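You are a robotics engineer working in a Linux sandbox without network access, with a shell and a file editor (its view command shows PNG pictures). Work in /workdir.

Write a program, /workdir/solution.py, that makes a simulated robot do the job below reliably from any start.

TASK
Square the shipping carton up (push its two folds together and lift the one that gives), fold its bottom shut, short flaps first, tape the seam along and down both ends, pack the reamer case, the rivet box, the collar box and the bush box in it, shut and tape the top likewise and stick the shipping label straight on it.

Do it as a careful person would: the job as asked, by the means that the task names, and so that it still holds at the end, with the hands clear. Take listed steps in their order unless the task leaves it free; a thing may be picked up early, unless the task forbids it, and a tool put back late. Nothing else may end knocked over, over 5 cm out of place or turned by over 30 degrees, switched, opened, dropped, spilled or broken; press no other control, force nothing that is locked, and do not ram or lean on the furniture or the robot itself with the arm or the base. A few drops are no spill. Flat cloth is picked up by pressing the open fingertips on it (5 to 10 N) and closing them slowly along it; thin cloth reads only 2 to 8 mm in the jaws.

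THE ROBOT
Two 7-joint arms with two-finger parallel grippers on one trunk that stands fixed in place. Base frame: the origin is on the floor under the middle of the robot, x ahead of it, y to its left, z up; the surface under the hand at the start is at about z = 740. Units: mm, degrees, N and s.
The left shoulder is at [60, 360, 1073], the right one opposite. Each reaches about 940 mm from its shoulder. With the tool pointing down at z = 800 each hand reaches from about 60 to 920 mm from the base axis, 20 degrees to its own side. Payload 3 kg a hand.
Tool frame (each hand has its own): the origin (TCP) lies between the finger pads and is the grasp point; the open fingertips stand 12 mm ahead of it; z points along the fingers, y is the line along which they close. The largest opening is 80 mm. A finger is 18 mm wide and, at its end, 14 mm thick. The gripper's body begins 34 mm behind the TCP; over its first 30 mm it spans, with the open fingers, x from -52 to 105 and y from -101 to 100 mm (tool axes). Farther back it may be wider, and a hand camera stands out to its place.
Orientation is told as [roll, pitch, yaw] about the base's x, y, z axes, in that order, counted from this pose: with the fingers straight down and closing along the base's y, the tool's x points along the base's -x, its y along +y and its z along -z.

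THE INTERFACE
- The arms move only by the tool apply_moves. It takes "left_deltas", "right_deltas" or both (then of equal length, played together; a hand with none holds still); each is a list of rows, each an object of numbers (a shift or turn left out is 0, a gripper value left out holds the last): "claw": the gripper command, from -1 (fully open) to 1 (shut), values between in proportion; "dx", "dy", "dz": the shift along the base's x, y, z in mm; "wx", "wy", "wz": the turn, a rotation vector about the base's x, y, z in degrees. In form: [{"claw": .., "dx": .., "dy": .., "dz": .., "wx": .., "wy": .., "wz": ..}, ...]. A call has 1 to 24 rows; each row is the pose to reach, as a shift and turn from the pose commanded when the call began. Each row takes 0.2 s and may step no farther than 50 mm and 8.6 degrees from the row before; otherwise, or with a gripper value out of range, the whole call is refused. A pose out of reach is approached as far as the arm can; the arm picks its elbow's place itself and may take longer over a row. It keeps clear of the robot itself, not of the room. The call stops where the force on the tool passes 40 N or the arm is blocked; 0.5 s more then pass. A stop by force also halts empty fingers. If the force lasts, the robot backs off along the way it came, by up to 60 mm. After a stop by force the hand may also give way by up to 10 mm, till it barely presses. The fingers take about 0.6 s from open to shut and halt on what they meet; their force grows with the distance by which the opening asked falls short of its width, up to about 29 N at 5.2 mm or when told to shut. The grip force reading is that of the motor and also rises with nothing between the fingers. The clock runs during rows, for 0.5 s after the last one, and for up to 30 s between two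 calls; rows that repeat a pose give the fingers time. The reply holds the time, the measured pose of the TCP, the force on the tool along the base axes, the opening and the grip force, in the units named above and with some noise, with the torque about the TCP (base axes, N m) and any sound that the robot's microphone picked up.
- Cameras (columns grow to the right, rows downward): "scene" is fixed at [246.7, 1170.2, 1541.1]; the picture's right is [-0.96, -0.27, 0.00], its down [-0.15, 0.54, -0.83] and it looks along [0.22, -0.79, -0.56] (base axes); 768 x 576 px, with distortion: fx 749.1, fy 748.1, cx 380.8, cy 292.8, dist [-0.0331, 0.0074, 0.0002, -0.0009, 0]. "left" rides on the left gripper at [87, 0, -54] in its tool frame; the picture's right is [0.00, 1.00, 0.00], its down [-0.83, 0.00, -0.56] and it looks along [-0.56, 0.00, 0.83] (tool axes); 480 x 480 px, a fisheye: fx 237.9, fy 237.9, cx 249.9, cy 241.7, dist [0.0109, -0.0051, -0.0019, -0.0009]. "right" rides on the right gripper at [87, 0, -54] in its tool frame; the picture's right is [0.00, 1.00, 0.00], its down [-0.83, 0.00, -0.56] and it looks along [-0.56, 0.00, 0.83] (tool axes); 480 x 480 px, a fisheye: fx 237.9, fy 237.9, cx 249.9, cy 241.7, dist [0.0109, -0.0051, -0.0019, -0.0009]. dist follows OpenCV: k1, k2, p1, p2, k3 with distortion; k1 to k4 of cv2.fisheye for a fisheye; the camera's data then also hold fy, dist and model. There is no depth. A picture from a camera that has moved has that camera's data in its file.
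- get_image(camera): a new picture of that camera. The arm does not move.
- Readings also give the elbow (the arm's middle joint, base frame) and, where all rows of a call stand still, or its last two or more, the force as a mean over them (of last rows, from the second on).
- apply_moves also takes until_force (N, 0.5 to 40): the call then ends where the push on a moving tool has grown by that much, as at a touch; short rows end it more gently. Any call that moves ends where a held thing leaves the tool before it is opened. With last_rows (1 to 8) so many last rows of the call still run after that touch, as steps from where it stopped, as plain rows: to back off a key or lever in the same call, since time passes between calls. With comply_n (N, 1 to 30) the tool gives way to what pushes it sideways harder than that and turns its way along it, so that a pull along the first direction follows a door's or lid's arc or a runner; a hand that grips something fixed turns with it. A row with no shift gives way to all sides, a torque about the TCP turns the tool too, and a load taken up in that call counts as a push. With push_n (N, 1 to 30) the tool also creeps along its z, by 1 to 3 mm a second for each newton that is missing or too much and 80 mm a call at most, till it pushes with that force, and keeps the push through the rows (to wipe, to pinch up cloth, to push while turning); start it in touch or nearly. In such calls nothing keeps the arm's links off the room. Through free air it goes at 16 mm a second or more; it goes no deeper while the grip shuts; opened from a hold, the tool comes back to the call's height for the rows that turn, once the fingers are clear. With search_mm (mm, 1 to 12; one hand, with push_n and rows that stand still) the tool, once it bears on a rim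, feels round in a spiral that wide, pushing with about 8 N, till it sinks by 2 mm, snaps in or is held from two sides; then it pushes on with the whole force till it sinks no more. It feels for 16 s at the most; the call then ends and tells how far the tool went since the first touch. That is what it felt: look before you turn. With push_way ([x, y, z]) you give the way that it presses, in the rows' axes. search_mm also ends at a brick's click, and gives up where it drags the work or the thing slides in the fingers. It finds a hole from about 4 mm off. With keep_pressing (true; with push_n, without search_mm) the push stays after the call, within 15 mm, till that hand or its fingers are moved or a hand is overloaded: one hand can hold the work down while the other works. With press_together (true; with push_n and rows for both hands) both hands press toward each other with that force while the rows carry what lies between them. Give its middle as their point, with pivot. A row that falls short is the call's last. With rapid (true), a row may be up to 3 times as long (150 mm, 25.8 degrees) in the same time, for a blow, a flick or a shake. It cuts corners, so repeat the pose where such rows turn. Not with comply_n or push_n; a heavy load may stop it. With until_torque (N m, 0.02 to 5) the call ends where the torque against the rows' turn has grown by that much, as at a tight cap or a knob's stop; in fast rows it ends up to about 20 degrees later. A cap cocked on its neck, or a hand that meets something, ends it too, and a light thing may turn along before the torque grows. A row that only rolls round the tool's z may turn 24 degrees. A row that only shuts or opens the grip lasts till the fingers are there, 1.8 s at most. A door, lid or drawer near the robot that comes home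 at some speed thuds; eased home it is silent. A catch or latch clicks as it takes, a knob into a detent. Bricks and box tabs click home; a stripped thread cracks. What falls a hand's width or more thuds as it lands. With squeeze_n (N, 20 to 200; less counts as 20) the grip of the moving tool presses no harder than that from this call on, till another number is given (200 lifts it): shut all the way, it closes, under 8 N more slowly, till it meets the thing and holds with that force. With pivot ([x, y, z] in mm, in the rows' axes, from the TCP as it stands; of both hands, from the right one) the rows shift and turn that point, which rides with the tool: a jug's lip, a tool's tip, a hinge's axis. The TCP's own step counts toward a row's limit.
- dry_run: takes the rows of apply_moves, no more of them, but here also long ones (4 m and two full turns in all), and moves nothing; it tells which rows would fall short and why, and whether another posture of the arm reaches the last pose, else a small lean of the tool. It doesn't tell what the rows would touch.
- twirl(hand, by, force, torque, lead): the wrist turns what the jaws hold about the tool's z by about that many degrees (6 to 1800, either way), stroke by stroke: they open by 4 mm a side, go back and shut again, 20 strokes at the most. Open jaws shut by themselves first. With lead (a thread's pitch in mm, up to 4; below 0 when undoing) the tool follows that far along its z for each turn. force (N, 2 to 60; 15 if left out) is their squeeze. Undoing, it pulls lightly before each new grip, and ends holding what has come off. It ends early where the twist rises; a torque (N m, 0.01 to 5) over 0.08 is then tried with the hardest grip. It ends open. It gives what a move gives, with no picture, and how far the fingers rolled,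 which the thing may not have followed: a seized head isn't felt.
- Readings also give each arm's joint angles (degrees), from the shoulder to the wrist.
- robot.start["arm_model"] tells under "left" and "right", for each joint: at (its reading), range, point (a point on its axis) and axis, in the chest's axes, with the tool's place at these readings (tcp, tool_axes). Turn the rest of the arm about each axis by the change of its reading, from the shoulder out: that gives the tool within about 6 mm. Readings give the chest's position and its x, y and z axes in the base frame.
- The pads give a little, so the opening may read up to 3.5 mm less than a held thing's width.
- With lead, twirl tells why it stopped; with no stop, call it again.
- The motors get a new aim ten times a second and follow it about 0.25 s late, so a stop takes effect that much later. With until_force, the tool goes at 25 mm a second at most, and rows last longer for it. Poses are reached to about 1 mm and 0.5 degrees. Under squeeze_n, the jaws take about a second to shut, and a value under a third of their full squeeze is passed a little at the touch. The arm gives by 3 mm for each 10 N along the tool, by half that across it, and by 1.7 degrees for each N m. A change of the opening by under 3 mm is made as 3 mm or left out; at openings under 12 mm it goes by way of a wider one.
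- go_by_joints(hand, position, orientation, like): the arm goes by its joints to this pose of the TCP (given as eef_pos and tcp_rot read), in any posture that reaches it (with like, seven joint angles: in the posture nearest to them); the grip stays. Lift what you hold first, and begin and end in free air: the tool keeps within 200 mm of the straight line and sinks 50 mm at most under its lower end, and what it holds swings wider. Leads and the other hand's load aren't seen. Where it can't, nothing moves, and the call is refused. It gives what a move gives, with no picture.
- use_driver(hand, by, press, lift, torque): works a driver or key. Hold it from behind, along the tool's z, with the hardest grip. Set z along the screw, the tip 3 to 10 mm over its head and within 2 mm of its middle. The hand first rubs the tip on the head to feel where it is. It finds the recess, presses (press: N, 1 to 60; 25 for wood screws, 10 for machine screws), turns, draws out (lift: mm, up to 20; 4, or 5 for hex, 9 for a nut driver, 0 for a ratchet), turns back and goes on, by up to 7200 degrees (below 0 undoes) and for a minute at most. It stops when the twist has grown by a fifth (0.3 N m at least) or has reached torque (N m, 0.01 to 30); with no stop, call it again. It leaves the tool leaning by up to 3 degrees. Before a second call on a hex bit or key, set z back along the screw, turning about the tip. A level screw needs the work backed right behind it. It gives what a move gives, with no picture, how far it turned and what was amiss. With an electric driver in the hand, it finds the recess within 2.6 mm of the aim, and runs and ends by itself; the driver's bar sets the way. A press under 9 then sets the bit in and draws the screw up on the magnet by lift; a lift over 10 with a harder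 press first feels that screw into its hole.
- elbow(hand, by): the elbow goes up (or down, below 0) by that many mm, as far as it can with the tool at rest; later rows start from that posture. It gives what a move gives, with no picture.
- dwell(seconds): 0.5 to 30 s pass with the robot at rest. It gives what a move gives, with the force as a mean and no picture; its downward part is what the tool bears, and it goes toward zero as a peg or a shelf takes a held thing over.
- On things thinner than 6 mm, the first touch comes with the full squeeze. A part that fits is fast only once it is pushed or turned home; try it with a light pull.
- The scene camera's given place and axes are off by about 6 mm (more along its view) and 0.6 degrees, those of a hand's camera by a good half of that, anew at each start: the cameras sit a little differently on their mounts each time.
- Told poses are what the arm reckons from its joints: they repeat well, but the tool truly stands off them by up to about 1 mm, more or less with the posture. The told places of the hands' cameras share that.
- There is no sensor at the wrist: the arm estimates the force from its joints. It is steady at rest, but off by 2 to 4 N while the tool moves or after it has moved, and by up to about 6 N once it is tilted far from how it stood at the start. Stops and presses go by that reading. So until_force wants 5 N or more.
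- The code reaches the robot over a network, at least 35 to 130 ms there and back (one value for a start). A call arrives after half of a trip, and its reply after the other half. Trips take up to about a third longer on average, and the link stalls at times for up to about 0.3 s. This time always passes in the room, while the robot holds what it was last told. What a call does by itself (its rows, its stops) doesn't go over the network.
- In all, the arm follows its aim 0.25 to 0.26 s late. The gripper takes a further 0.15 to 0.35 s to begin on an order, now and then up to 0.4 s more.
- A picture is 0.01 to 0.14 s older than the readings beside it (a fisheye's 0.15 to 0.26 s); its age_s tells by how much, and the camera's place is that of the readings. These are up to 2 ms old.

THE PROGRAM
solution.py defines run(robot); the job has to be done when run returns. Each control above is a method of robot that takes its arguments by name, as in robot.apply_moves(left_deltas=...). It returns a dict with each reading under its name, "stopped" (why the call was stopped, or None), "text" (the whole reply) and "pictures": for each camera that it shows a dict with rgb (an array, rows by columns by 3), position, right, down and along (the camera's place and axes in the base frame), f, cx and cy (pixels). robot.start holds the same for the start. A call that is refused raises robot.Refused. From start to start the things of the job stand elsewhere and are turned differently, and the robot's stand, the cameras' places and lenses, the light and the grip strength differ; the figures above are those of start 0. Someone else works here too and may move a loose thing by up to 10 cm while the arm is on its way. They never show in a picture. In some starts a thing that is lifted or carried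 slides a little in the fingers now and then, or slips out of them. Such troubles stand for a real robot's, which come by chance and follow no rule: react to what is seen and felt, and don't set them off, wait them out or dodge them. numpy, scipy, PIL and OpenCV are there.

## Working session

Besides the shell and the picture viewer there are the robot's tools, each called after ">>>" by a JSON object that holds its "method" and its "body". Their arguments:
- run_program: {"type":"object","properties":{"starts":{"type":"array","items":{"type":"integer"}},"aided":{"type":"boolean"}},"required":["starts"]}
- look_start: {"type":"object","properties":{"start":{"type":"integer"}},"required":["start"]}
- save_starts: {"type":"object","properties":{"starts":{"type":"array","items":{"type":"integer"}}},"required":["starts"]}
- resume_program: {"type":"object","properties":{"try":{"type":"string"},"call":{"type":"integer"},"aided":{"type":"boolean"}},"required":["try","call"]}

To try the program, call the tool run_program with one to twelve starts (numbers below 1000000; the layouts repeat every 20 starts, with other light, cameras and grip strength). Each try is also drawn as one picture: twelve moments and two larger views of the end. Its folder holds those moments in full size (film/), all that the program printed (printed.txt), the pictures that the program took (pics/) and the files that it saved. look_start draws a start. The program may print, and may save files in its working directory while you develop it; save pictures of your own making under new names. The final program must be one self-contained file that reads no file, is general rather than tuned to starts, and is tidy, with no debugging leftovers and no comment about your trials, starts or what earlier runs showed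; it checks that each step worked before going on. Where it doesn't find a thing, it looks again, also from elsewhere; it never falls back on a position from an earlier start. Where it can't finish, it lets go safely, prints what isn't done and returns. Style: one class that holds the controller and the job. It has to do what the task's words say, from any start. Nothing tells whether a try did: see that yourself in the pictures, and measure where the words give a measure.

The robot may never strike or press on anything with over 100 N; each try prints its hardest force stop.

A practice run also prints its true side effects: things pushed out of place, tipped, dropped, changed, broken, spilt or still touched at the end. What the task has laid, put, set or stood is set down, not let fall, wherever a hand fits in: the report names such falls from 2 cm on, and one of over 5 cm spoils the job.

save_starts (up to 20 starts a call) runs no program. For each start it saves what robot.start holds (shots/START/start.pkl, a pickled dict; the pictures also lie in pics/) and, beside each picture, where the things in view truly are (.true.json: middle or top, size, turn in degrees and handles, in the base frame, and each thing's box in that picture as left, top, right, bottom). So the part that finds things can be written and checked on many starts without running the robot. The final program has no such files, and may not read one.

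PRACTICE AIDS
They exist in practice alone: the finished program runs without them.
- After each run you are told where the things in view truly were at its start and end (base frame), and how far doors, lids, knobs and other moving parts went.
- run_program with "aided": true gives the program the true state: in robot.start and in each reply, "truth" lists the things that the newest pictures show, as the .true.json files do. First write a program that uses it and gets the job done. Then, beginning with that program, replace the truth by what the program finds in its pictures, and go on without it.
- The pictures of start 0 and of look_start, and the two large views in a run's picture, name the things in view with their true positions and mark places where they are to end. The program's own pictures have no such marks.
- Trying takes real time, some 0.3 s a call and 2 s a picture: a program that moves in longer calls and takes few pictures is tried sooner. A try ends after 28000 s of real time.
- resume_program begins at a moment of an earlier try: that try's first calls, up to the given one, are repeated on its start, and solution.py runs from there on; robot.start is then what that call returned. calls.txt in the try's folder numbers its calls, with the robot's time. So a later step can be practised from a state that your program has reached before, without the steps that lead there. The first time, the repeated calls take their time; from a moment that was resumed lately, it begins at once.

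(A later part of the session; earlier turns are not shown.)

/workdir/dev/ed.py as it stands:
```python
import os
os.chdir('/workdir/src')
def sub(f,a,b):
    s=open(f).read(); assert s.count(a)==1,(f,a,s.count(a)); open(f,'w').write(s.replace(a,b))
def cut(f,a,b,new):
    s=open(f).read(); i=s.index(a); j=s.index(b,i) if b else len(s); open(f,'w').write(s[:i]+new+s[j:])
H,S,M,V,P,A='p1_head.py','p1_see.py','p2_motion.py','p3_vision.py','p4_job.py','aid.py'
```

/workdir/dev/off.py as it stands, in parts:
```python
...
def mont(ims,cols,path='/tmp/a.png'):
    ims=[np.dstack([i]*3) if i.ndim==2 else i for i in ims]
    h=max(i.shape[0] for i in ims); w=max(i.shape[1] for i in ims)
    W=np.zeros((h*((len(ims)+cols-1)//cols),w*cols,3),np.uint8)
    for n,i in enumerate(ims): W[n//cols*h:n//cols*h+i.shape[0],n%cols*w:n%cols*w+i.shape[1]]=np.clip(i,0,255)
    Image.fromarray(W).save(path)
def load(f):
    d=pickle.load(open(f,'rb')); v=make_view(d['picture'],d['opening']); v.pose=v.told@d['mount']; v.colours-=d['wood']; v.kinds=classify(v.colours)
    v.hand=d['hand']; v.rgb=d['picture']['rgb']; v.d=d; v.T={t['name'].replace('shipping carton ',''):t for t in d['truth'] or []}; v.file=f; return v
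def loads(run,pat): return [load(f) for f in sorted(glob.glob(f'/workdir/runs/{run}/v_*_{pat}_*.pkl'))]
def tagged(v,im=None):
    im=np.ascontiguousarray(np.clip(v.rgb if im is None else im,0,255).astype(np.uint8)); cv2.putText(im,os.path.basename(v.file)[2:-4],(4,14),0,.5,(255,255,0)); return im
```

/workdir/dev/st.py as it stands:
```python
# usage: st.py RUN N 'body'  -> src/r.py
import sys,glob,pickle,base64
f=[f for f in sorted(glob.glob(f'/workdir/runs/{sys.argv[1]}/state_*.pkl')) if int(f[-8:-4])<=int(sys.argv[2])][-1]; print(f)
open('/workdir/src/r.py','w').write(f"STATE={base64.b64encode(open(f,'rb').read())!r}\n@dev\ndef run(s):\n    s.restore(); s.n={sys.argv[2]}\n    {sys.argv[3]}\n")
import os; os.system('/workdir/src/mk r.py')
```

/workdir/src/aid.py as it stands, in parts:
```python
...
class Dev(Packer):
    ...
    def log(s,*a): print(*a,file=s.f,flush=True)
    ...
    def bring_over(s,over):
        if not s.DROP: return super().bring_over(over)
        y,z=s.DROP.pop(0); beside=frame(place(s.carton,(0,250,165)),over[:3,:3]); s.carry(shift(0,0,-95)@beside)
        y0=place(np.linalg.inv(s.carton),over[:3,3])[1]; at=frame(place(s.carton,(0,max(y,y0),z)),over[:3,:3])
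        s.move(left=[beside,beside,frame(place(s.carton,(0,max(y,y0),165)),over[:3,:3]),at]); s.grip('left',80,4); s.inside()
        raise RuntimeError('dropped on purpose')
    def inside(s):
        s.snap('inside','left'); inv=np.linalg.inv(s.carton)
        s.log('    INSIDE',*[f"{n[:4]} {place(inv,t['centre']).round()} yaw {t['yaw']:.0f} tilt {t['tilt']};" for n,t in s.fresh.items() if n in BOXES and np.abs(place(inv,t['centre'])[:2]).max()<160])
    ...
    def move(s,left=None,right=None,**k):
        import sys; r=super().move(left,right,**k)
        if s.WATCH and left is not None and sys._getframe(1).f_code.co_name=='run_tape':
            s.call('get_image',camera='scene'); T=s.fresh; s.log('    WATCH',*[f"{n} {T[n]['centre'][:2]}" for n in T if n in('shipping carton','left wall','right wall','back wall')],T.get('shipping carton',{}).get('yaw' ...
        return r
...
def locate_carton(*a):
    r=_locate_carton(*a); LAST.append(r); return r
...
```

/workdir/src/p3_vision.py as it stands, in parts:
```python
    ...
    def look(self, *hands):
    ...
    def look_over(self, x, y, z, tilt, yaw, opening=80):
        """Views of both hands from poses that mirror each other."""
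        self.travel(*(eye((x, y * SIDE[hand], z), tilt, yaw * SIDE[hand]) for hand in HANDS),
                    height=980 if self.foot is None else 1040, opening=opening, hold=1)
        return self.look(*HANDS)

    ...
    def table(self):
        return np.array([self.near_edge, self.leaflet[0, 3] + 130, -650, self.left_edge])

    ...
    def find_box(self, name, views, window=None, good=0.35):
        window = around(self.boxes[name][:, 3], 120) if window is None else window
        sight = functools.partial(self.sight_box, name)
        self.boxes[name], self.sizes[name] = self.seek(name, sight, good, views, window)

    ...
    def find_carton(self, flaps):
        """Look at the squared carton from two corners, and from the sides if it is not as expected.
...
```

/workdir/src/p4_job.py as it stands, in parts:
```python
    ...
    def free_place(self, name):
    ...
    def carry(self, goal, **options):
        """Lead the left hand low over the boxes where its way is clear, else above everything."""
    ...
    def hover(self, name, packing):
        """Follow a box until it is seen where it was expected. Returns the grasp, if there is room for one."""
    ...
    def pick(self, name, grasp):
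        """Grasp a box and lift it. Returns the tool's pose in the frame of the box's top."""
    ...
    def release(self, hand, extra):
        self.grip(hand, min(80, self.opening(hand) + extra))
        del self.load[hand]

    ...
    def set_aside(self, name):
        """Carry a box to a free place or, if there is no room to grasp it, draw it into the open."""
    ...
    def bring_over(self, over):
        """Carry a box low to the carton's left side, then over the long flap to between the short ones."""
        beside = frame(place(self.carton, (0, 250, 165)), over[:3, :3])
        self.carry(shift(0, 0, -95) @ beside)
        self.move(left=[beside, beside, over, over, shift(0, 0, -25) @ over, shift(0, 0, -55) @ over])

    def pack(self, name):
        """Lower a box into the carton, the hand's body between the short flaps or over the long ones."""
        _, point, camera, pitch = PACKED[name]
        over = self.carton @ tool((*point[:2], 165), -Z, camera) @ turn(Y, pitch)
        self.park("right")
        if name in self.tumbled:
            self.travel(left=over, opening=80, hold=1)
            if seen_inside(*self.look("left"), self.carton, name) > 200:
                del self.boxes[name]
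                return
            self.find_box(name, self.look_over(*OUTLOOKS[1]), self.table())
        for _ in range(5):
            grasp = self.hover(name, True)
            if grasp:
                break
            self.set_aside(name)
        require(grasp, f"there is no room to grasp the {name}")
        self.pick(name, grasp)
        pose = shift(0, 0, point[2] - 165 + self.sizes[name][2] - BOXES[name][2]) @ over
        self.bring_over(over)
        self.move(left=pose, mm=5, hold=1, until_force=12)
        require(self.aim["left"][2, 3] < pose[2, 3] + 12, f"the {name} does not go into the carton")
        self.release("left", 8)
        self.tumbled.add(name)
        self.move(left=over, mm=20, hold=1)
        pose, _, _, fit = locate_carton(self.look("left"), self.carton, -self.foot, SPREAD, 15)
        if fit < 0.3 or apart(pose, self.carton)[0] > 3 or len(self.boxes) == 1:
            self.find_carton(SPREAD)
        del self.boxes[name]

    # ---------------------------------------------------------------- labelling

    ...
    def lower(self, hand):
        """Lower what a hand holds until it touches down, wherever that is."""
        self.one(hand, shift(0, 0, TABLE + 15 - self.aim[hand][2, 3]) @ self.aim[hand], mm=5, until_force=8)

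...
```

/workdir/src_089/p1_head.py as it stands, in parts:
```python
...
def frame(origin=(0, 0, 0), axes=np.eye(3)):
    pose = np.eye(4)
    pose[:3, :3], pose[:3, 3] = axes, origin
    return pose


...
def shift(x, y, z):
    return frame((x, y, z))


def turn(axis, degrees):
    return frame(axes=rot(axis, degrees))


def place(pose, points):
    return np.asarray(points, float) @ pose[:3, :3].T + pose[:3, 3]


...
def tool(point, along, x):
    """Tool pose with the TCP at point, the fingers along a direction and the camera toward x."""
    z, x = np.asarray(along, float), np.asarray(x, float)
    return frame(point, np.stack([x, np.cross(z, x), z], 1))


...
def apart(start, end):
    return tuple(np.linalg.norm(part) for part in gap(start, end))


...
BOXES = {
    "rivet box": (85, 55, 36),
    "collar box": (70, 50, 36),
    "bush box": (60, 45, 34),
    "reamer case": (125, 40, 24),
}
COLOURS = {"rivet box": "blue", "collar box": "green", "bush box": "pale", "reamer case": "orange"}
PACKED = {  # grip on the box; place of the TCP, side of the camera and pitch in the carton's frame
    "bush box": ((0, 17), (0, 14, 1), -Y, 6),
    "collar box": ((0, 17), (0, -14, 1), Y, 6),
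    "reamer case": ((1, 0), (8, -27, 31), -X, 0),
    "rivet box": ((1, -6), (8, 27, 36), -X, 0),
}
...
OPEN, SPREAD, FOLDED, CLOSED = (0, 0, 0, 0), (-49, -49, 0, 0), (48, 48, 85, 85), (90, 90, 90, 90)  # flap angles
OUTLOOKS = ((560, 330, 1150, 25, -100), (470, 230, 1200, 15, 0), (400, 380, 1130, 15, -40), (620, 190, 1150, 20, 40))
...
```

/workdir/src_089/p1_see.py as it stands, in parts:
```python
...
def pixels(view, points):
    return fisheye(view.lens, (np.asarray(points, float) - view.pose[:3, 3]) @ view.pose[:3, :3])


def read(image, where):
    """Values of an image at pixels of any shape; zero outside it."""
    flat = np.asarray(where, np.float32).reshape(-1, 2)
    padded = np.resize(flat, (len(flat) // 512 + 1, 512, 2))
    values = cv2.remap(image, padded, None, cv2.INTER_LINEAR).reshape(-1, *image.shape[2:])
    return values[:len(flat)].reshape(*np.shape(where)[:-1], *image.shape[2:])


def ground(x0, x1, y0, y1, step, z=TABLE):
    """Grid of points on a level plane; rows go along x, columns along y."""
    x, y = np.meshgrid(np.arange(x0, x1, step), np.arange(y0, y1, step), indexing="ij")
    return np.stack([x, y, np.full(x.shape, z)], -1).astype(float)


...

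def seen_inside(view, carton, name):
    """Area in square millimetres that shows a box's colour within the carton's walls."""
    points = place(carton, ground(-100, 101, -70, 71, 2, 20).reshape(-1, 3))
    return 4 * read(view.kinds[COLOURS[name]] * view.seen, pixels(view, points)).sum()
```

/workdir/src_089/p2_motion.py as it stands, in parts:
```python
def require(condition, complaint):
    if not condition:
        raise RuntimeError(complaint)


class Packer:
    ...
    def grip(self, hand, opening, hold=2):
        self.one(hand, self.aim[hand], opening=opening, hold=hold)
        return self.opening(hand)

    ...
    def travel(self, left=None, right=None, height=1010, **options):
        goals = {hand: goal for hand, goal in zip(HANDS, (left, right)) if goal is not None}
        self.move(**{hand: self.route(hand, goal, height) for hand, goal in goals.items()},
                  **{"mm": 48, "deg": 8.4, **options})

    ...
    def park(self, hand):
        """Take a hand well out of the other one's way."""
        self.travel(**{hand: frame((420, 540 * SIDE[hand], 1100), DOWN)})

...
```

```bash
cd /workdir; cut -c1-170 runs/092_start210/log.txt | sed -n 14,58p; tail -1 runs/092_start210/log.txt
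```

```text
#370 t=787.6 take_label R [ 717 -302  955] [-33   0  75] F[ 1 -4  0] M[0.08, -0.01, 0.23] o0g28 Q[-50  35  59 116 -82  35 -12] 
#372 t=788.9 take_label R [ 610 -302  955] [-33   0  75] F[ 1 -2  1] M[-0.01, 0.3, 0.08] o0g28 Q[-66  16  69 136 -80  22  -4] 
#373 t=792.3 lay_label R [531  92 962] [-55   0  90] F[-1 -2  0] M[-0.32, -0.23, 0.17] o0g28 Q[  -6   35   63  119 -107   62   30] 
#374 t=796.6 lay_label R [525  93 888] [-42   0  90] F[ 0 -2  1] M[-0.24, -0.15, 0.21] o0g28 Q[  -5   45   60  116 -103   58   25] 
#375 t=800.2 lay_label R [524  92 866] [-40   0  90] F[0 0 1] M[-0.22, 0.11, 0.13] o0g28 Q[  -4   47   58  115 -104   58   25] 
    LABELEND [-0.5  0.4  0. ] 1.9 0.61
#377 t=803.5 pin L [654 192 932] [  0 -50 -90] F[0 4 1] M[0.11, -0.03, -0.1] o20 Q[   8   24   -4  113   64   60 -128] 
#378 t=805.3 pin L [654 124 874] [  0 -50 -90] F[0 3 3] M[0.06, 0.06, -0.13] o20 Q[  12   32    0  110   70   52 -130] 
#379 t=807.5 pin L [655 124 859] [  0 -50 -90] F[0 3 3] M[0.25, 0.0, -0.06] o20 Q[  13   33   -1  109   71   53 -132] stopped in row 8 (left hand): the force on the tool 
#380 t=808.6 pin L [655 124 859] [  0 -50 -90] F[-1  4 10] M[0.27, 0.09, -0.09] o20 Q[  13   33   -1  109   71   53 -132] 
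#381 t=812.0 lay_label R [530  92 962] [-55   0  90] F[-1 -2 -1] M[-0.32, -0.23, 0.02] o0g28 Q[  -5   34   62  119 -106   62   30] 
#382 t=813.3 lay_label L [653 213 929] [  0 -50 -90] F[1 2 0] M[0.06, 0.05, -0.22] o20 Q[   7   24   -5  113   63   62 -129] 
#383 t=815.1 lay_label R [531  93 962] [-55   0  88] F[-1 -2 -1] M[-0.39, -0.23, 0.03] o0g28 Q[  -4   35   62  118 -105   63   30] 
#384 t=819.4 lay_label R [525  93 888] [-42   0  88] F[ 2 -1  0] M[-0.35, 0.17, 0.14] o0g29 Q[  -4   44   59  115 -101   59   26] 
#385 t=823.5 lay_label R [524  93 866] [-40   0  88] F[ 0 -1  2] M[-0.27, 0.11, 0.2] o0g28 Q[  -3   47   58  115 -102   59   26] stopped in row 15 (right hand): the force
    LABELEND [ 1.  -0.4  0. ] 0.1 0.63
#387 t=826.1 pin L [635 128 948] [   0  -35 -135] F[1 1 1] M[0.01, -0.08, -0.08] o20 Q[  13   31    0   94   30   77 -134] 
#388 t=827.9 pin L [599  92 874] [   0  -35 -135] F[2 3 2] M[-0.07, 0.12, -0.02] o20 Q[  18   33    0  102   34   66 -136] 
#389 t=830.0 pin L [599  93 861] [   0  -35 -135] F[1 3 2] M[-0.12, 0.04, -0.07] o20 Q[  18   34    1  102   34   65 -137] stopped in row 8 (left hand): the force on the 
#390 t=831.1 pin L [599  92 860] [   0  -35 -135] F[-2  3 10] M[-0.08, 0.1, -0.06] o20 Q[  17   34    1  102   34   65 -137] 
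#391 t=832.5 lay_label R [524  93 870] [-40   0  88] F[2 0 1] M[-0.3, 0.11, -0.07] o12 Q[  -3   47   58  115 -102   59   26] 
#392 t=835.4 lay_label R [494  94 884] [-40   0  88] F[ 0 -1  1] M[-0.24, -0.03, 0.05] o12 Q[ -4  43  61 119 -99  60  28] 
#393 t=837.2 lay_label R [444  95 954] [-40   0  88] F[ 0 -2  0] M[-0.2, -0.06, 0.15] o12 Q[-10  33  72 125 -88  61  26] 
#394 t=840.3 stand_by R [ 480 -285 1061] [ 0  0 50] F[ 1 -2  1] M[0.14, -0.08, 0.13] o12 Q[-91  59 115 137 -52  83   1] 
#395 t=844.5 go_by_joints R [ 480 -285 1060] [ 0  0 50] F[ 1 -2  0] M[0.1, 0.01, 0.17] o12 Q[  4 -20   6 142   2  58 -42] 
STEP press_label #395
#396 t=846.0 press_label L [599  92 874] [   0  -35 -135] F[1 2 2] M[-0.09, 0.04, 0.08] o20 Q[  17   33    2  102   33   67 -136] 
#397 t=846.8 press_label L [599  92 874] [   0  -35 -135] F[1 2 2] M[-0.08, 0.02, 0.07] o20 Q[  17   33    2  102   33   67 -136] 
#398 t=848.9 press_label L [599  91 860] [   0  -35 -135] F[2 2 2] M[-0.05, 0.07, 0.07] o20 Q[  17   35    2  102   33   66 -137] stopped in row 8 (left hand): the force 
#399 t=849.8 press_label L [599  92 875] [   0  -35 -135] F[2 2 0] M[-0.06, 0.07, -0.2] o20 Q[  17   33    2  102   33   66 -136] 
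#400 t=850.5 press_label L [561  93 874] [   0  -35 -134] F[0 1 0] M[-0.05, -0.05, -0.03] o20 Q[  17   28    3  111   34   62 -137] 
#401 t=852.6 press_label L [561  92 860] [   0  -35 -135] F[1 3 2] M[-0.1, 0.06, 0.09] o20 Q[  17   29    3  111   34   61 -137] stopped in row 7 (left hand): the force o
#402 t=853.3 press_label L [561  93 875] [   0  -35 -134] F[ 0  2 -1] M[-0.13, -0.09, 0.0] o20 Q[  17   28    3  111   34   62 -137] 
#403 t=854.1 press_label L [526  93 875] [   0  -35 -134] F[1 2 0] M[-0.16, 0.1, -0.1] o20 Q[  17   23    4  119   36   59 -138] 
#404 t=856.1 press_label L [525  93 860] [   0  -35 -135] F[1 3 2] M[-0.23, 0.0, 0.02] o20 Q[  17   25    5  119   36   58 -138] stopped in row 8 (left hand): the force o
#405 t=856.9 press_label L [524  92 874] [   0  -35 -135] F[ 1  3 -1] M[-0.23, -0.05, -0.05] o20 Q[  17   23    5  119   36   59 -138] 
#406 t=860.2 press_label L [561  92 984] [  0   0 -90] F[0 2 1] M[-0.06, 0.09, -0.04] o80 Q[ 32   9  -4 121   1  50 -62] 
STEP stand_by #407
#408 t=863.8 stand_by L [ 480  395 1060] [0 0 0] F[1 1 0] M[0.06, 0.01, -0.01] o80 Q[ 12 -22 -16 143  -7  59   1] R [ 480 -285 1060] [0 0 0] F[ 2 -2  1] M[0.24, 0.18, -0.
#409 t=864.9 go_by_joints L [ 480  395 1060] [0 0 0] F[1 1 0] M[-0.12, 0.11, 0.01] o80 Q[ -2 -21  -3 143  -1  59  -4] 
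#410 t=865.9 go_by_joints R [ 480 -285 1060] [0 0 0] F[ 1 -1  0] M[0.22, 0.09, 0.05] o12 Q[  2 -20   8 142   3  58   7] 
#411 PIC scene Bt=89.6 Bw=91.3 LABEL [561.0, 93.0, 845.0] yaw -92.0 tilt 0 z [845.0, 846.0] carton [559.0, 133.0, 792.0] yaw 0.0 tilt 90 ftf=90.0 ltf=89.7 lw=88.7 rtf=89.
#411 PIC scene Bt=89.6 Bw=91.3 LABEL [561.0, 93.0, 845.0] yaw -92.0 tilt 0 z [845.0, 846.0] carton [559.0, 133.0, 792.0] yaw 0.0 tilt 90 ftf=90.0 ltf=89.7 lw=88.7 rtf=89.7
```

```bash
cd /workdir; ls runs | tail -32 | tr '\n' ' '; echo; grep -H "INSIDE" runs/08[6-9]*/log.txt | cut -c1-250; grep -H -B1 "MISHAP" runs/0[78]*/log.txt | grep -v "^--" | grep -i "left the tool" | grep "L \[" | sed 's/F\[.*//' | cut -c6-110 | tail -40
```

```text
086_start108 086_start109 086_start112 086_start113 086_start114 086_start117 086_start119 086_start121 087_start200 087_start201 087_start202 087_start203 087_start204 087_start205 087_start206 087_start207 087_start208 087_start209 088_start200 089_start200 089_start210 089_start211 089_start212 089_start213 089_start214 089_start215 089_start216 089_start217 089_start219 090_start210 091_start210 092_start210 
072_start46/log.txt-#249 t=548.2 pick L [418 368 812] [  0   0 -90] 
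072_start68/log.txt-#40 t=66.1 pick L [508 269 813] [  0   0 -49] 
075_start47/log.txt-#196 t=444.7 pick L [584 245 824] [ 0  0 14] 
078_start42/log.txt-#226 t=497.6 pack L [739 412 959] [  0   0 -90] 
078_start42/log.txt-#286 t=606.7 pack L [602 158 958] [ 0  0 -2] 
078_start49/log.txt-#201 t=436.0 pick L [398 231 806] [-4  0 14] 
078_start52/log.txt-#243 t=500.8 pick L [353   0 805] [  4   0 -84] 
085_start107/log.txt-#43 t=84.0 pick L [703 -22 803] [  0   0 -34] 
085_start107/log.txt-#66 t=119.8 set_down L [709 265 776] [0 0 0] 
085_start107/log.txt-#323 t=682.0 pack L [679 248 988] [0 0 0] 
085_start107/log.txt-#351 t=731.1 pick L [703 299 824] [0 0 0] 
085_start115/log.txt-#19 t=40.8 pick L [355 185 815] [  0   0 -11] 
085_start115/log.txt-#261 t=533.3 pick L [520 302 822] [  0   0 -90] 
085_start118/log.txt-#20 t=43.5 set_down L [538 338 830] [  0   0 -42] 
086_start106/log.txt-#31 t=58.0 pick L [408 180 815] [  0   0 -52] 
086_start106/log.txt-#248 t=508.8 pack L [713 400 988] [  0   0 -83] 
086_start108/log.txt-#31 t=64.7 pick L [549 214 803] [ 0  0 46] 
086_start119/log.txt-#209 t=456.0 pack L [520  54 960] [ 0  6 89] 
089_start200/log.txt-#212 t=465.7 bring_over L [507 289 958] [ 0  6 97] 
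089_start210/log.txt-#19 t=40.1 pick L [422 272 815] [  0   0 -68] 
089_start211/log.txt-#271 t=571.0 pick L [740 433 822] [  0   0 -90] 
089_start212/log.txt-#25 t=44.8 pick L [497 198 815] [ 0  0 -6] 
089_start212/log.txt-#60 t=96.4 pick L [674  76 815] [  0   0 -39] 
```

```bash
cd /workdir; grep -n "STEP\|MISHAP" runs/089_start213/log.txt | sed -n 8,20p; cd dev; N=$(grep "STEP ('bush" ../runs/089_start213/log.txt | sed 's/.*#//'); echo $N; python3 st.py 089_start213 $N "s.DROP=[(55,165),(40,165),(55,165),(55,165)]; [s.attempt(functools.partial(s.pack,n)) for n in PACKED]; s.pic('scene')"
```

```text
196:STEP stow_gun #189
199:STEP lay_down #191
213:STEP set_upright #204
226:STEP spread #217
235:STEP ('bush box',) #226
250:STEP ('collar box',) #240
268:STEP ('reamer case',) #256
284:STEP ('rivet box',) #271
301:STEP fold #289
318:STEP tape #306
368:STEP stow_gun #355
371:STEP stick_label #357
404:STEP press_label #390
226
/workdir/runs/089_start213/state_0226.pkl
```

>>> {"method": "resume_program", "body": {"try": "089_start213", "call": 226, "aided": true}}

```text
start 213: the program ran to its end; ended at 757 s after 188 calls; force stops 0; side effects: bush box was dropped, not set down; bush box was let fall 16 cm into its place; picture: runs/093_start213/film.png
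truly, at the start (base frame, mm): shipping carton middle [522.0, 33.0, 742.0], turned -101.0 degrees; reamer case middle [537.0, 205.0, 752.0], turned 18.0 degrees; shipping carton inside top [478.0, 41.0, 818.0], turned -101.0 degrees; rivet box middle [309.0, 338.0, 758.0], turned -95.0 degrees; collar box middle [494.0, 333.0, 758.0], turned 39.0 degrees; bush box middle [392.0, 192.0, 757.0], turned 166.0 degrees; shipping label middle [685.0, -335.0, 815.0], turned -115.0 degrees; shipping carton back top flap middle [581.0, -131.0, 751.0], turned to 0.0 degrees (shut 90.0, open 0.0); leaflet middle [777.0, 2.0, 873.0], turned -94.0 degrees; label feeder middle [709.0, -346.0, 777.0], turned -115.0 degrees; shipping carton back wall middle [494.0, -115.0, 751.0], turned to 178.0 degrees (shut 90.0, open 0.0); red tray middle [547.0, 650.0, 757.0], turned -90.0 degrees; shipping carton front top flap middle [609.0, 16.0, 742.0], turned to 0.0 degrees (shut 90.0, open 0.0); shipping carton left top flap middle [611.0, 46.0, 748.0], turned to 0.0 degrees (shut 90.0, open 0.0); green tray middle [342.0, 653.0, 757.0], turned -90.0 degrees; red tape gun middle [412.0, -359.0, 769.0], turned 7.0 degrees
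truly, at the end (base frame, mm): shipping carton middle [508.0, 127.0, 792.0], turned -1.0 degrees; reamer case middle [710.0, 463.0, 752.0], turned 0.0 degrees; shipping carton inside top [507.0, 50.0, 748.0], turned -1.0 degrees; rivet box middle [593.0, 361.0, 758.0], turned 0.0 degrees; collar box middle [560.0, 448.0, 758.0], turned 0.0 degrees; bush box middle [512.0, 104.0, 768.0], turned -1.0 degrees; shipping label middle [685.0, -335.0, 815.0], turned -115.0 degrees; red tape gun middle [409.0, -358.0, 769.0], turned 7.0 degrees; shipping carton front top flap middle [509.0, 155.0, 868.0], turned to -48.8 degrees (shut 90.0, open 0.0); shipping carton back top flap middle [510.0, -55.0, 869.0], turned to -47.3 degrees (shut 90.0, open 0.0); label feeder middle [709.0, -346.0, 777.0], turned -115.0 degrees; shipping carton back wall middle [511.0, -27.0, 793.0], turned to 92.4 degrees (shut 90.0, open 0.0); shipping carton left top flap middle [403.0, 52.0, 877.0], turned to 0.4 degrees (shut 90.0, open 0.0); shipping carton right top flap middle [617.0, 48.0, 877.0], turned to 0.1 degrees (shut 90.0, open 0.0); red tray middle [547.0, 650.0, 757.0], turned -90.0 degrees; green tray middle [342.0, 653.0, 757.0], turned -90.0 degrees
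truly, parts that move: shipping carton back top flap turns from 90 (shut) to 0 (open) degrees: 0 at the start, -89.1 to 2.1 on the way, -47.3 at the end; shipping carton back wall turns from 90 (shut) to 0 (open) degrees: 178 at the start, 45.1 to 178 on the way, 92.4 at the end; shipping carton front top flap turns from 90 (shut) to 0 (open) degrees: 0 at the start, -89.3 to 2.8 on the way, -48.8 at the end; shipping carton left top flap turns from 90 (shut) to 0 (open) degrees: 0 at the start, 0 to 0.4 on the way, 0.4 at the end; shipping carton left wall turns from 90 (shut) to 0 (open) degrees: 2 at the start, 2 to 134.9 on the way, 87.6 at the end; shipping carton left bottom flap turns from 90 (shut) to 0 (open) degrees: 0 at the start, 0 to 102.7 on the way, 89.7 at the end; shipping carton back bottom flap turns from 90 (shut) to 0 (open) degrees: 0 at the start, -89.7 to 90.3 on the way, 90 at the end; shipping carton front bottom flap turns from 90 (shut) to 0 (open) degrees: 0 at the start, -90.4 to 90.3 on the way, 89.9 at the end
Trouble: dropped on purpose
Trouble: the bush box cannot be found
Trouble: the bush box cannot be found
Trouble: the bush box cannot be found
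Trouble: the bush box cannot be found
Trouble: the bush box cannot be found
```

```bash
cd /workdir; grep "STEP\|MISHAP\|INSIDE\|CARTON" runs/093_start213/log.txt | cut -c1-260; cd dev; python3 -c "
from off import *
V=[v for v in loads('093_start213','pack') if v.hand=='left']
mont([tagged(v) for v in V][:6],3); print(len(V))"
```

```text
STEP ('bush box',) #226
    INSIDE bush [  0.  53. -25.] yaw -1 tilt 90;
MISHAP dropped on purpose 
    CARTON [511.1  51.4] yaw -1.2 moved 1 flaps [-50 -46   0   0] shear -1 fit 0.42; err [1.6 1.4] Bt=-47 ftf=-49 lbf=90 ltf=0 lw=88 rtf=0
MISHAP the bush box cannot be found 
    CARTON [511.4  52.2] yaw -1.1 moved 2 flaps [-50 -46   0   2] shear -1 fit 0.41; err [1.9 2.2] Bt=-47 ftf=-49 lbf=90 ltf=0 lw=88 rtf=0
MISHAP the bush box cannot be found 
    CARTON [510.5  50. ] yaw -1.4 moved 1 flaps [-52 -48   0   0] shear -2 fit 0.41; err [ 1. -0.] Bt=-47 ftf=-49 lbf=90 ltf=0 lw=88 rtf=0
MISHAP the bush box cannot be found 
    CARTON [511.2  51.8] yaw -1.1 moved 1 flaps [-50 -46   0   2] shear -1 fit 0.42; err [1.7 1.8] Bt=-47 ftf=-49 lbf=90 ltf=0 lw=88 rtf=0
MISHAP the bush box cannot be found 
    CARTON [510.4  49.2] yaw -1.3 moved 2 flaps [-52 -44   0   0] shear -2 fit 0.40; err [ 0.9 -0.8] Bt=-47 ftf=-49 lbf=90 ltf=0 lw=88 rtf=0
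MISHAP the bush box cannot be found Traceback (most recent call last):
  File "<string>", line 4, in <module>
    mont([tagged(v) for v in V][:6],3); print(len(V))
    ~~~~^^^^^^^^^^^^^^^^^^^^^^^^^^^^^^
  File "/workdir/dev/off.py", line 21, in mont
    h=max(i.shape[0] for i in ims); w=max(i.shape[1] for i in ims)
ValueError: max() iterable argument is empty
```

View /tmp/a.png

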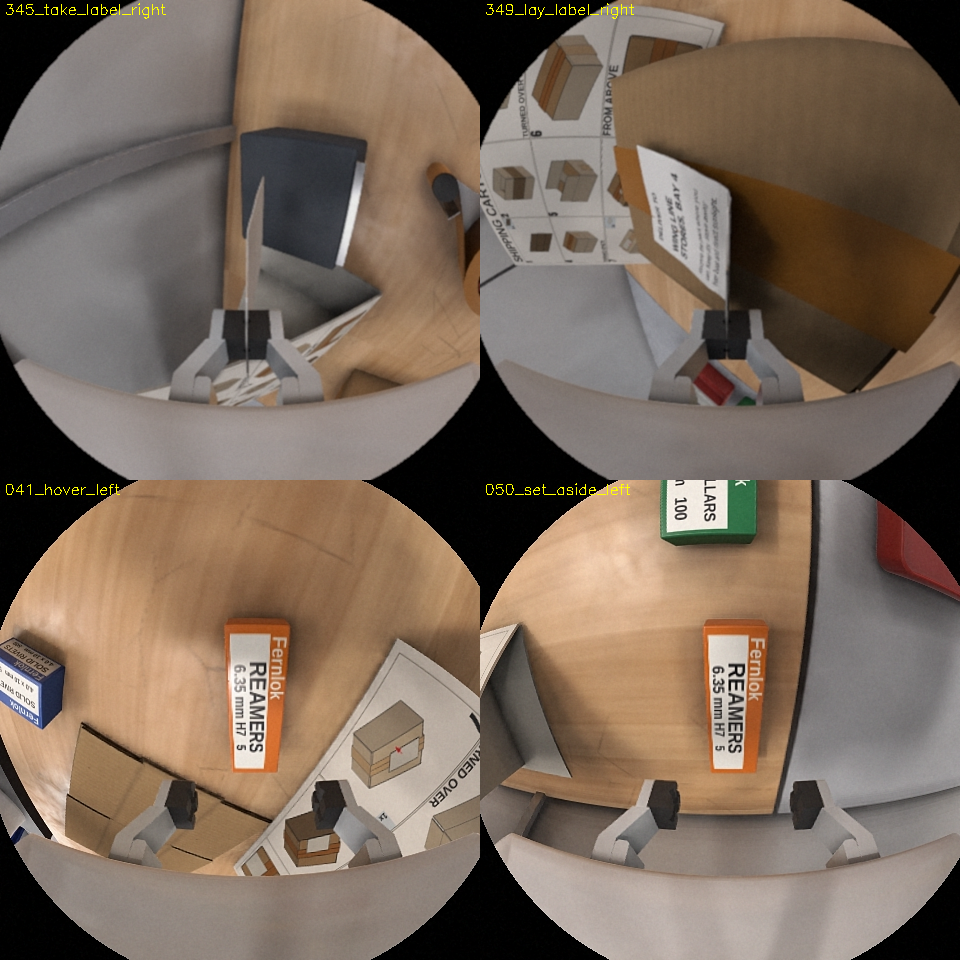

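```bash
cd /workdir; ls runs/093_start213 | grep v_ | head -24 | tr '\n' ' '; sed -n 10,30p runs/093_start213/log.txt | cut -c1-200; cd dev; python3 -c "
from off import *
fs=sorted(glob.glob('/workdir/runs/093_start213/v_*left.pkl'))
V=[load(f) for f in fs[1:7]]
mont([tagged(v) for v in V],3); print([round(seen_inside(v,v.d['carton'],'bush box')) for v in V])"
```

```text
v_230_hover_left.pkl v_238_inside_left.pkl v_240_mishap_left.pkl v_241_mishap_right.pkl v_258_find_carton_left.pkl v_259_find_carton_right.pkl v_263_hover_left.pkl v_265_look_over_left.pkl v_266_look_over_right.pkl v_268_look_over_left.pkl v_269_look_over_right.pkl v_271_look_over_left.pkl v_272_look_over_right.pkl v_274_look_over_left.pkl v_275_look_over_right.pkl v_277_mishap_left.pkl v_278_mishap_right.pkl v_289_find_carton_left.pkl v_290_find_carton_right.pkl v_294_hover_left.pkl v_296_look_over_left.pkl v_297_look_over_right.pkl v_299_look_over_left.pkl v_300_look_over_right.pkl #234 t=494.8 pick L [457 480 822] [  0   0 -90] F[-2  1 -5] M[-0.04, -0.05, 0.02] o60g37 Q[   2   10  -17  153    9   18 -113] 
#235 t=500.2 bring_over L [517 300 864] [ 0  6 88] F[ 0  2 -4] M[-0.44, 0.06, -0.02] o60g36 Q[ 22   8 -15 145  18  27  80] 
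#236 t=502.9 bring_over L [512 105 958] [ 0  6 88] F[-1  0 -4] M[-0.13, -0.04, -0.01] o60g37 Q[ 32   3  -3 134   8  40 111] 
#237 t=504.9 bring_over L [512 106 958] [ 0  6 88] F[ 0  1 -2] M[-0.11, 0.04, 0.08] o80 Q[ 32   3  -3 134   8  40 111] 
    INSIDE bush [  0.  53. -25.] yaw -1 tilt 90;
MISHAP dropped on purpose 
#239 PIC scene Bt=-47.3 Bw=92.4 carton [508.0, 127.0, 792.0] yaw -1.0 tilt 90 fbf=89.9 ftf=-48.8 lbf=89.7 ltf=0.4 lw=87.6 rtf=0.1 rw=87.6
#242 t=506.5 let_go L [512 106 958] [ 0  6 88] F[ 0  1 -2] M[-0.1, 0.02, 0.04] o80 Q[ 32   3  -3 134   8  40 111] R [ 420 -540 1100] [0 0 0] F[0 1 1] M[-0.31, -0.16, 0.04] o60 Q[-32 -27   5 142   3  6
#243 t=507.7 let_go L [ 512  106 1000] [ 0  6 88] F[ 0  0 -3] M[-0.18, 0.13, 0.04] o80 Q[ 31  -1  -3 132   7  46 112] 
#244 t=513.1 set_down L [457 481 918] [  0   0 -90] F[0 2 2] M[-0.27, -0.12, 0.03] o80 Q[ 37 -12 -56 152 -17  36 -94] 
#245 t=514.3 set_down L [456 481 794] [  0   0 -90] F[0 0 1] M[0.05, 0.23, -0.04] o80 Q[  24   19  -33  150   38   17 -134] 
#246 t=516.1 set_down L [457 481 777] [  0   0 -90] F[ 0 -1  0] M[0.07, 0.01, 0.03] o80 Q[  20   22  -28  149   42   16 -138] 
#247 t=517.3 set_down L [457 481 777] [  0   0 -90] F[ 0 -1  0] M[0.04, 0.0, 0.04] o80 Q[  20   22  -28  149   42   16 -138] 
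#248 t=518.7 set_down L [456 481 867] [  0   0 -90] F[0 1 0] M[0.03, 0.22, -0.05] o80 Q[  39    2  -55  154    4   25 -109] 
#249 t=519.9 let_go L [456 481 867] [  0   0 -90] F[0 1 0] M[-0.02, 0.17, -0.08] o80 Q[  38    2  -55  154    4   25 -110] 
#250 t=521.3 let_go L [456 481 917] [  0   0 -90] F[ 0  1 -1] M[0.02, -0.01, 0.08] o80 Q[ 37 -12 -56 152 -17  36 -94] 
#251 t=522.8 let_go R [ 420 -540 1100] [0 0 0] F[0 0 1] M[-0.1, 0.01, 0.23] o80 Q[-32 -27   5 142   3  65 -29] 
#252 t=523.6 let_go R [ 420 -540 1100] [0 0 0] F[0 0 1] M[-0.1, 0.01, 0.22] o80 Q[-32 -27   5 142   3  65 -29] 
#253 t=526.2 let_go L [ 481  388 1060] [  0   0 -50] F[-2  1 -1] M[-0.14, 0.0, -0.05] o80 Q[ 28 -24 -30 142 -14  60 -43] 
#254 t=527.9 go_by_joints L [ 480  388 1060] [  0   0 -50] F[-2  1  0] M[-0.17, -0.16, 0.03] o80 Q[ -1 -21  -3 143  -1  58 -53] 
#255 t=530.0 let_go R [ 480 -291 1060] [ 0  0 50] F[ 0 -1  1] M[-0.17, 0.16, 0.13] o80 Q[ -9 -21  17 142   7  59 -47] 
[1617, 1622, 0, 0, 7, 1194]
```

View /tmp/a.png

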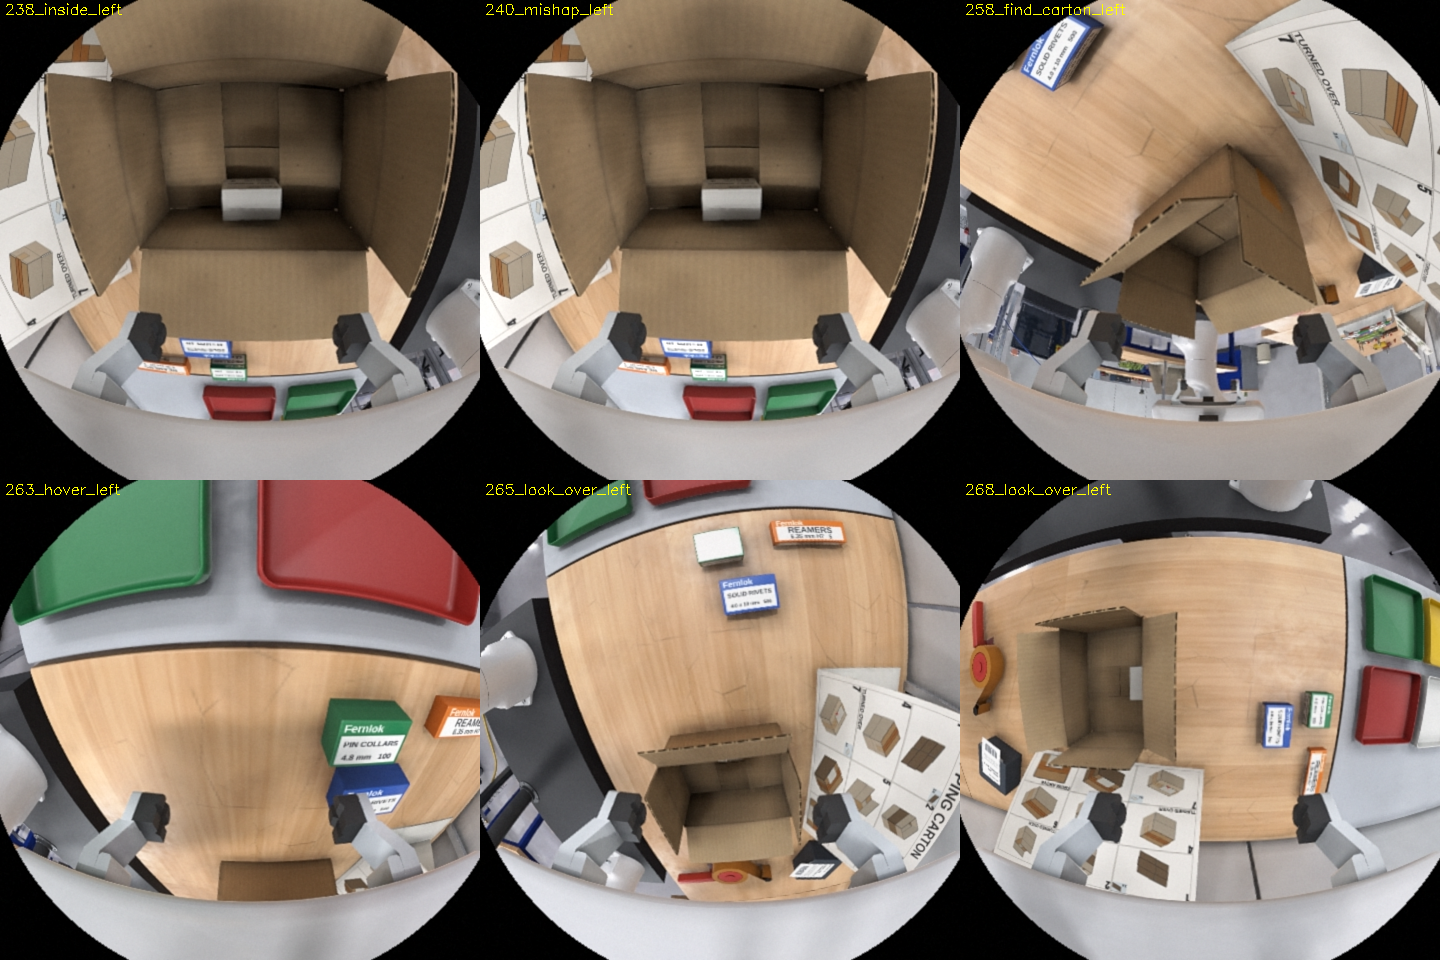

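```bash
cd /workdir/dev; python3 - <<'E'
from ed import *
cut(S,'def seen_inside(',None,'''def seen_inside(view, carton, name):
    """The y in the carton at which a box's colour shows within the walls, or None."""
    points = ground(-100, 101, -70, 71, 2, PACKED[name][1][2] - 11).reshape(-1, 3)
    shown = read(view.kinds[COLOURS[name]] * view.seen, pixels(view, place(carton, points)))
    return np.average(points[:, 1], weights=shown) if shown.sum() > 50 else None
''')
cut(P,'''    def pack(self, name):''','''    # ---------------------------------------------------------------- labelling''','''    def take_out(self, name, y):
        """Set a box that has fallen into the carton at y on the table. False if the fingers cannot get at it."""
        _, point, camera, _ = PACKED[name]
        if camera[1]:
            pose = tool((0, max(y, -14), -8), -Z, Y) @ turn(Y, np.interp(y, (-14, 50), (12, 30)))
        else:
            pose = tool((point[0], np.clip(y, -18, 18), 21), -Z, camera)
        way_in = [self.carton @ shift(0, 0, height) @ pose for height in (165, 120, 0)]
        goal = frame(self.free_place(name)[:3, 3] + 60 * Z, way_in[0][:3, :3])

        def put_down():
            self.carry(goal)
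            self.lower("left")
            self.release("left", 30)
            self.move(left=shift(0, 0, 50) @ goal)

        self.travel(left=way_in[1], opening=80)
        self.move(left=way_in[2], mm=5, hold=1, until_force=10)
        if self.grip("left", 0, 3) > 20:
            self.load["left"] = name, put_down
        self.move(left=way_in[0], mm=15)
        if "left" not in self.load:
            return False
        put_down()
        return True

    def pack(self, name):
        """Lower a box into the carton, the hand's body between the short flaps or over the long ones."""
        if name not in self.boxes:
            return
        _, point, camera, pitch = PACKED[name]
        over = self.carton @ tool((*point[:2], 165), -Z, camera) @ turn(Y, pitch)
        self.park("right")
        if name in self.tumbled:
            self.travel(left=over, opening=80, hold=1)
            y = seen_inside(*self.look("left"), self.carton, name)
            if y is not None and not self.take_out(name, y):
                print(f"The {name} fell into the carton and could not be set down properly.")
                del self.boxes[name]
                return
            self.find_box(name, self.look_over(*OUTLOOKS[1]), self.table())
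            return self.pack_from_table(name, over)
''')
E
sed -n '/def pack(self/,/labelling/p' ../src/p4_job.py
```

```text
    def pack(self, name):
        """Lower a box into the carton, the hand's body between the short flaps or over the long ones."""
        if name not in self.boxes:
            return
        _, point, camera, pitch = PACKED[name]
        over = self.carton @ tool((*point[:2], 165), -Z, camera) @ turn(Y, pitch)
        self.park("right")
        if name in self.tumbled:
            self.travel(left=over, opening=80, hold=1)
            y = seen_inside(*self.look("left"), self.carton, name)
            if y is not None and not self.take_out(name, y):
                print(f"The {name} fell into the carton and could not be set down properly.")
                del self.boxes[name]
                return
            self.find_box(name, self.look_over(*OUTLOOKS[1]), self.table())
            return self.pack_from_table(name, over)
    # ---------------------------------------------------------------- labelling
```

```bash
cd /workdir/dev; python3 - <<'E'
from ed import *
sub(P,'''            return self.pack_from_table(name, over)
''','''        for _ in range(5):
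            grasp = self.hover(name, True)
            if grasp:
                break
            self.set_aside(name)
        require(grasp, f"there is no room to grasp the {name}")
        self.pick(name, grasp)
        pose = shift(0, 0, point[2] - 165 + self.sizes[name][2] - BOXES[name][2]) @ over
        self.bring_over(over)
        self.move(left=pose, mm=5, hold=1, until_force=12)
        require(self.aim["left"][2, 3] < pose[2, 3] + 12, f"the {name} does not go into the carton")
        self.release("left", 8)
        del self.boxes[name]
        self.move(left=over, mm=20, hold=1)
        pose, _, _, fit = locate_carton(self.look("left"), self.carton, -self.foot, SPREAD, 15)
        if fit < 0.3 or apart(pose, self.carton)[0] > 3 or not self.boxes:
            self.find_carton(SPREAD)

''')
sub(A,"s.grip('left',80,4); s.inside()","s.grip('left',80,4); s.inside(); s.grip('left',0,4)")
sub(A,"        if not s.DROP: return super().bring_over(over)\n","        if s.DROP and s.DROP[0] is None: s.DROP.pop(0); return super().bring_over(over)\n        if not s.DROP: return super().bring_over(over)\n")
sub(A,"    def inside(s):","    def take_out(s,name,y):\n        s.log('    TAKE OUT',name,round(y)); r=super().take_out(name,y); s.log('    TAKEN',r); return r\n    def inside(s):")
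E
python3 st.py 089_start213 226 "s.DROP=[(55,165),None,(40,165),None,(55,165),None,(55,165),None]; [s.attempt(functools.partial(s.pack,n)) for n in PACKED]; s.inside(); s.pic('scene')"
```

```text
/workdir/runs/089_start213/state_0226.pkl
```

>>> {"method": "resume_program", "body": {"try": "089_start213", "call": 226, "aided": true}}

```text
start 213: the program ran to its end; ended at 781 s after 157 calls; force stops 0; side effects: rivet box was dropped, not set down; bush box was dropped, not set down; reamer case was let fall 5 cm into its place; rivet box was let fall 14 cm into its place; bush box was let fall 16 cm into its place; picture: runs/094_start213/film.png
truly, at the start (base frame, mm): shipping carton middle [522.0, 33.0, 742.0], turned -101.0 degrees; reamer case middle [537.0, 205.0, 752.0], turned 18.0 degrees; shipping carton inside top [478.0, 41.0, 818.0], turned -101.0 degrees; rivet box middle [309.0, 338.0, 758.0], turned -95.0 degrees; collar box middle [494.0, 333.0, 758.0], turned 39.0 degrees; bush box middle [392.0, 192.0, 757.0], turned 166.0 degrees; shipping label middle [685.0, -335.0, 815.0], turned -115.0 degrees; shipping carton back top flap middle [581.0, -131.0, 751.0], turned to 0.0 degrees (shut 90.0, open 0.0); leaflet middle [777.0, 2.0, 873.0], turned -94.0 degrees; label feeder middle [709.0, -346.0, 777.0], turned -115.0 degrees; shipping carton back wall middle [494.0, -115.0, 751.0], turned to 178.0 degrees (shut 90.0, open 0.0); red tray middle [547.0, 650.0, 757.0], turned -90.0 degrees; shipping carton front top flap middle [609.0, 16.0, 742.0], turned to 0.0 degrees (shut 90.0, open 0.0); shipping carton left top flap middle [611.0, 46.0, 748.0], turned to 0.0 degrees (shut 90.0, open 0.0); green tray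 middle [342.0, 653.0, 757.0], turned -90.0 degrees; red tape gun middle [412.0, -359.0, 769.0], turned 7.0 degrees
truly, at the end (base frame, mm): shipping carton middle [507.0, 127.0, 793.0], turned -1.0 degrees; reamer case middle [517.0, 21.0, 759.0], turned -1.0 degrees; shipping carton inside top [505.0, 50.0, 748.0], turned -1.0 degrees; rivet box middle [521.0, 4.0, 789.0], turned -2.0 degrees; collar box middle [449.0, 87.0, 782.0], turned -9.0 degrees; bush box middle [508.0, 77.0, 768.0], turned 177.0 degrees; shipping label middle [685.0, -335.0, 815.0], turned -115.0 degrees; shipping carton right top flap middle [616.0, 48.0, 877.0], turned to -0.8 degrees (shut 90.0, open 0.0); shipping carton back top flap middle [509.0, -56.0, 868.0], turned to -48.9 degrees (shut 90.0, open 0.0); shipping carton left top flap middle [402.0, 52.0, 877.0], turned to 0.4 degrees (shut 90.0, open 0.0); shipping carton front top flap middle [508.0, 156.0, 868.0], turned to -48.7 degrees (shut 90.0, open 0.0); shipping carton back wall middle [510.0, -27.0, 792.0], turned to 92.4 degrees (shut 90.0, open 0.0); shipping carton right wall middle [615.0, 48.0, 792.0], turned to 87.6 degrees (shut 90.0, open 0.0); shipping carton left wall middle [402.0, 52.0, 792.0], turned to 87.6 degrees (shut 90.0, open 0.0); shipping carton back bottom flap middle [511.0, 11.0, 742.0], turned to 89.9 degrees (shut 90.0, open 0.0); shipping carton right bottom flap middle [577.0, 47.0, 746.0], turned to 89.7 degrees (shut 90.0, open 0.0)
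truly, parts that move: shipping carton back top flap turns from 90 (shut) to 0 (open) degrees: 0 at the start, -70.6 to 0 on the way, -48.9 at the end; shipping carton back wall turns from 90 (shut) to 0 (open) degrees: 178 at the start, 92.4 to 178 on the way, 92.4 at the end; shipping carton front top flap turns from 90 (shut) to 0 (open) degrees: 0 at the start, -51.8 to 0 on the way, -48.7 at the end; shipping carton left top flap turns from 90 (shut) to 0 (open) degrees: 0 at the start, 0 to 0.4 on the way, 0.4 at the end; shipping carton right top flap turns from 90 (shut) to 0 (open) degrees: 0.1 at the start, -0.8 to 0.1 on the way, -0.8 at the end; shipping carton left wall turns from 90 (shut) to 0 (open) degrees: 87.6 at the start, 87.6 to 87.6 on the way, 87.6 at the end; shipping carton right wall turns from 90 (shut) to 0 (open) degrees: 87.6 at the start, 87.6 to 87.6 on the way, 87.6 at the end; shipping carton left bottom flap turns from 90 (shut) to 0 (open) degrees: 89.9 at the start, 89.7 to 89.9 on the way, 89.7 at the end
Trouble: dropped on purpose
Trouble: dropped on purpose
The collar box fell into the carton and could not be set down properly.
Trouble: dropped on purpose
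The rivet box fell into the carton and could not be set down properly.
```

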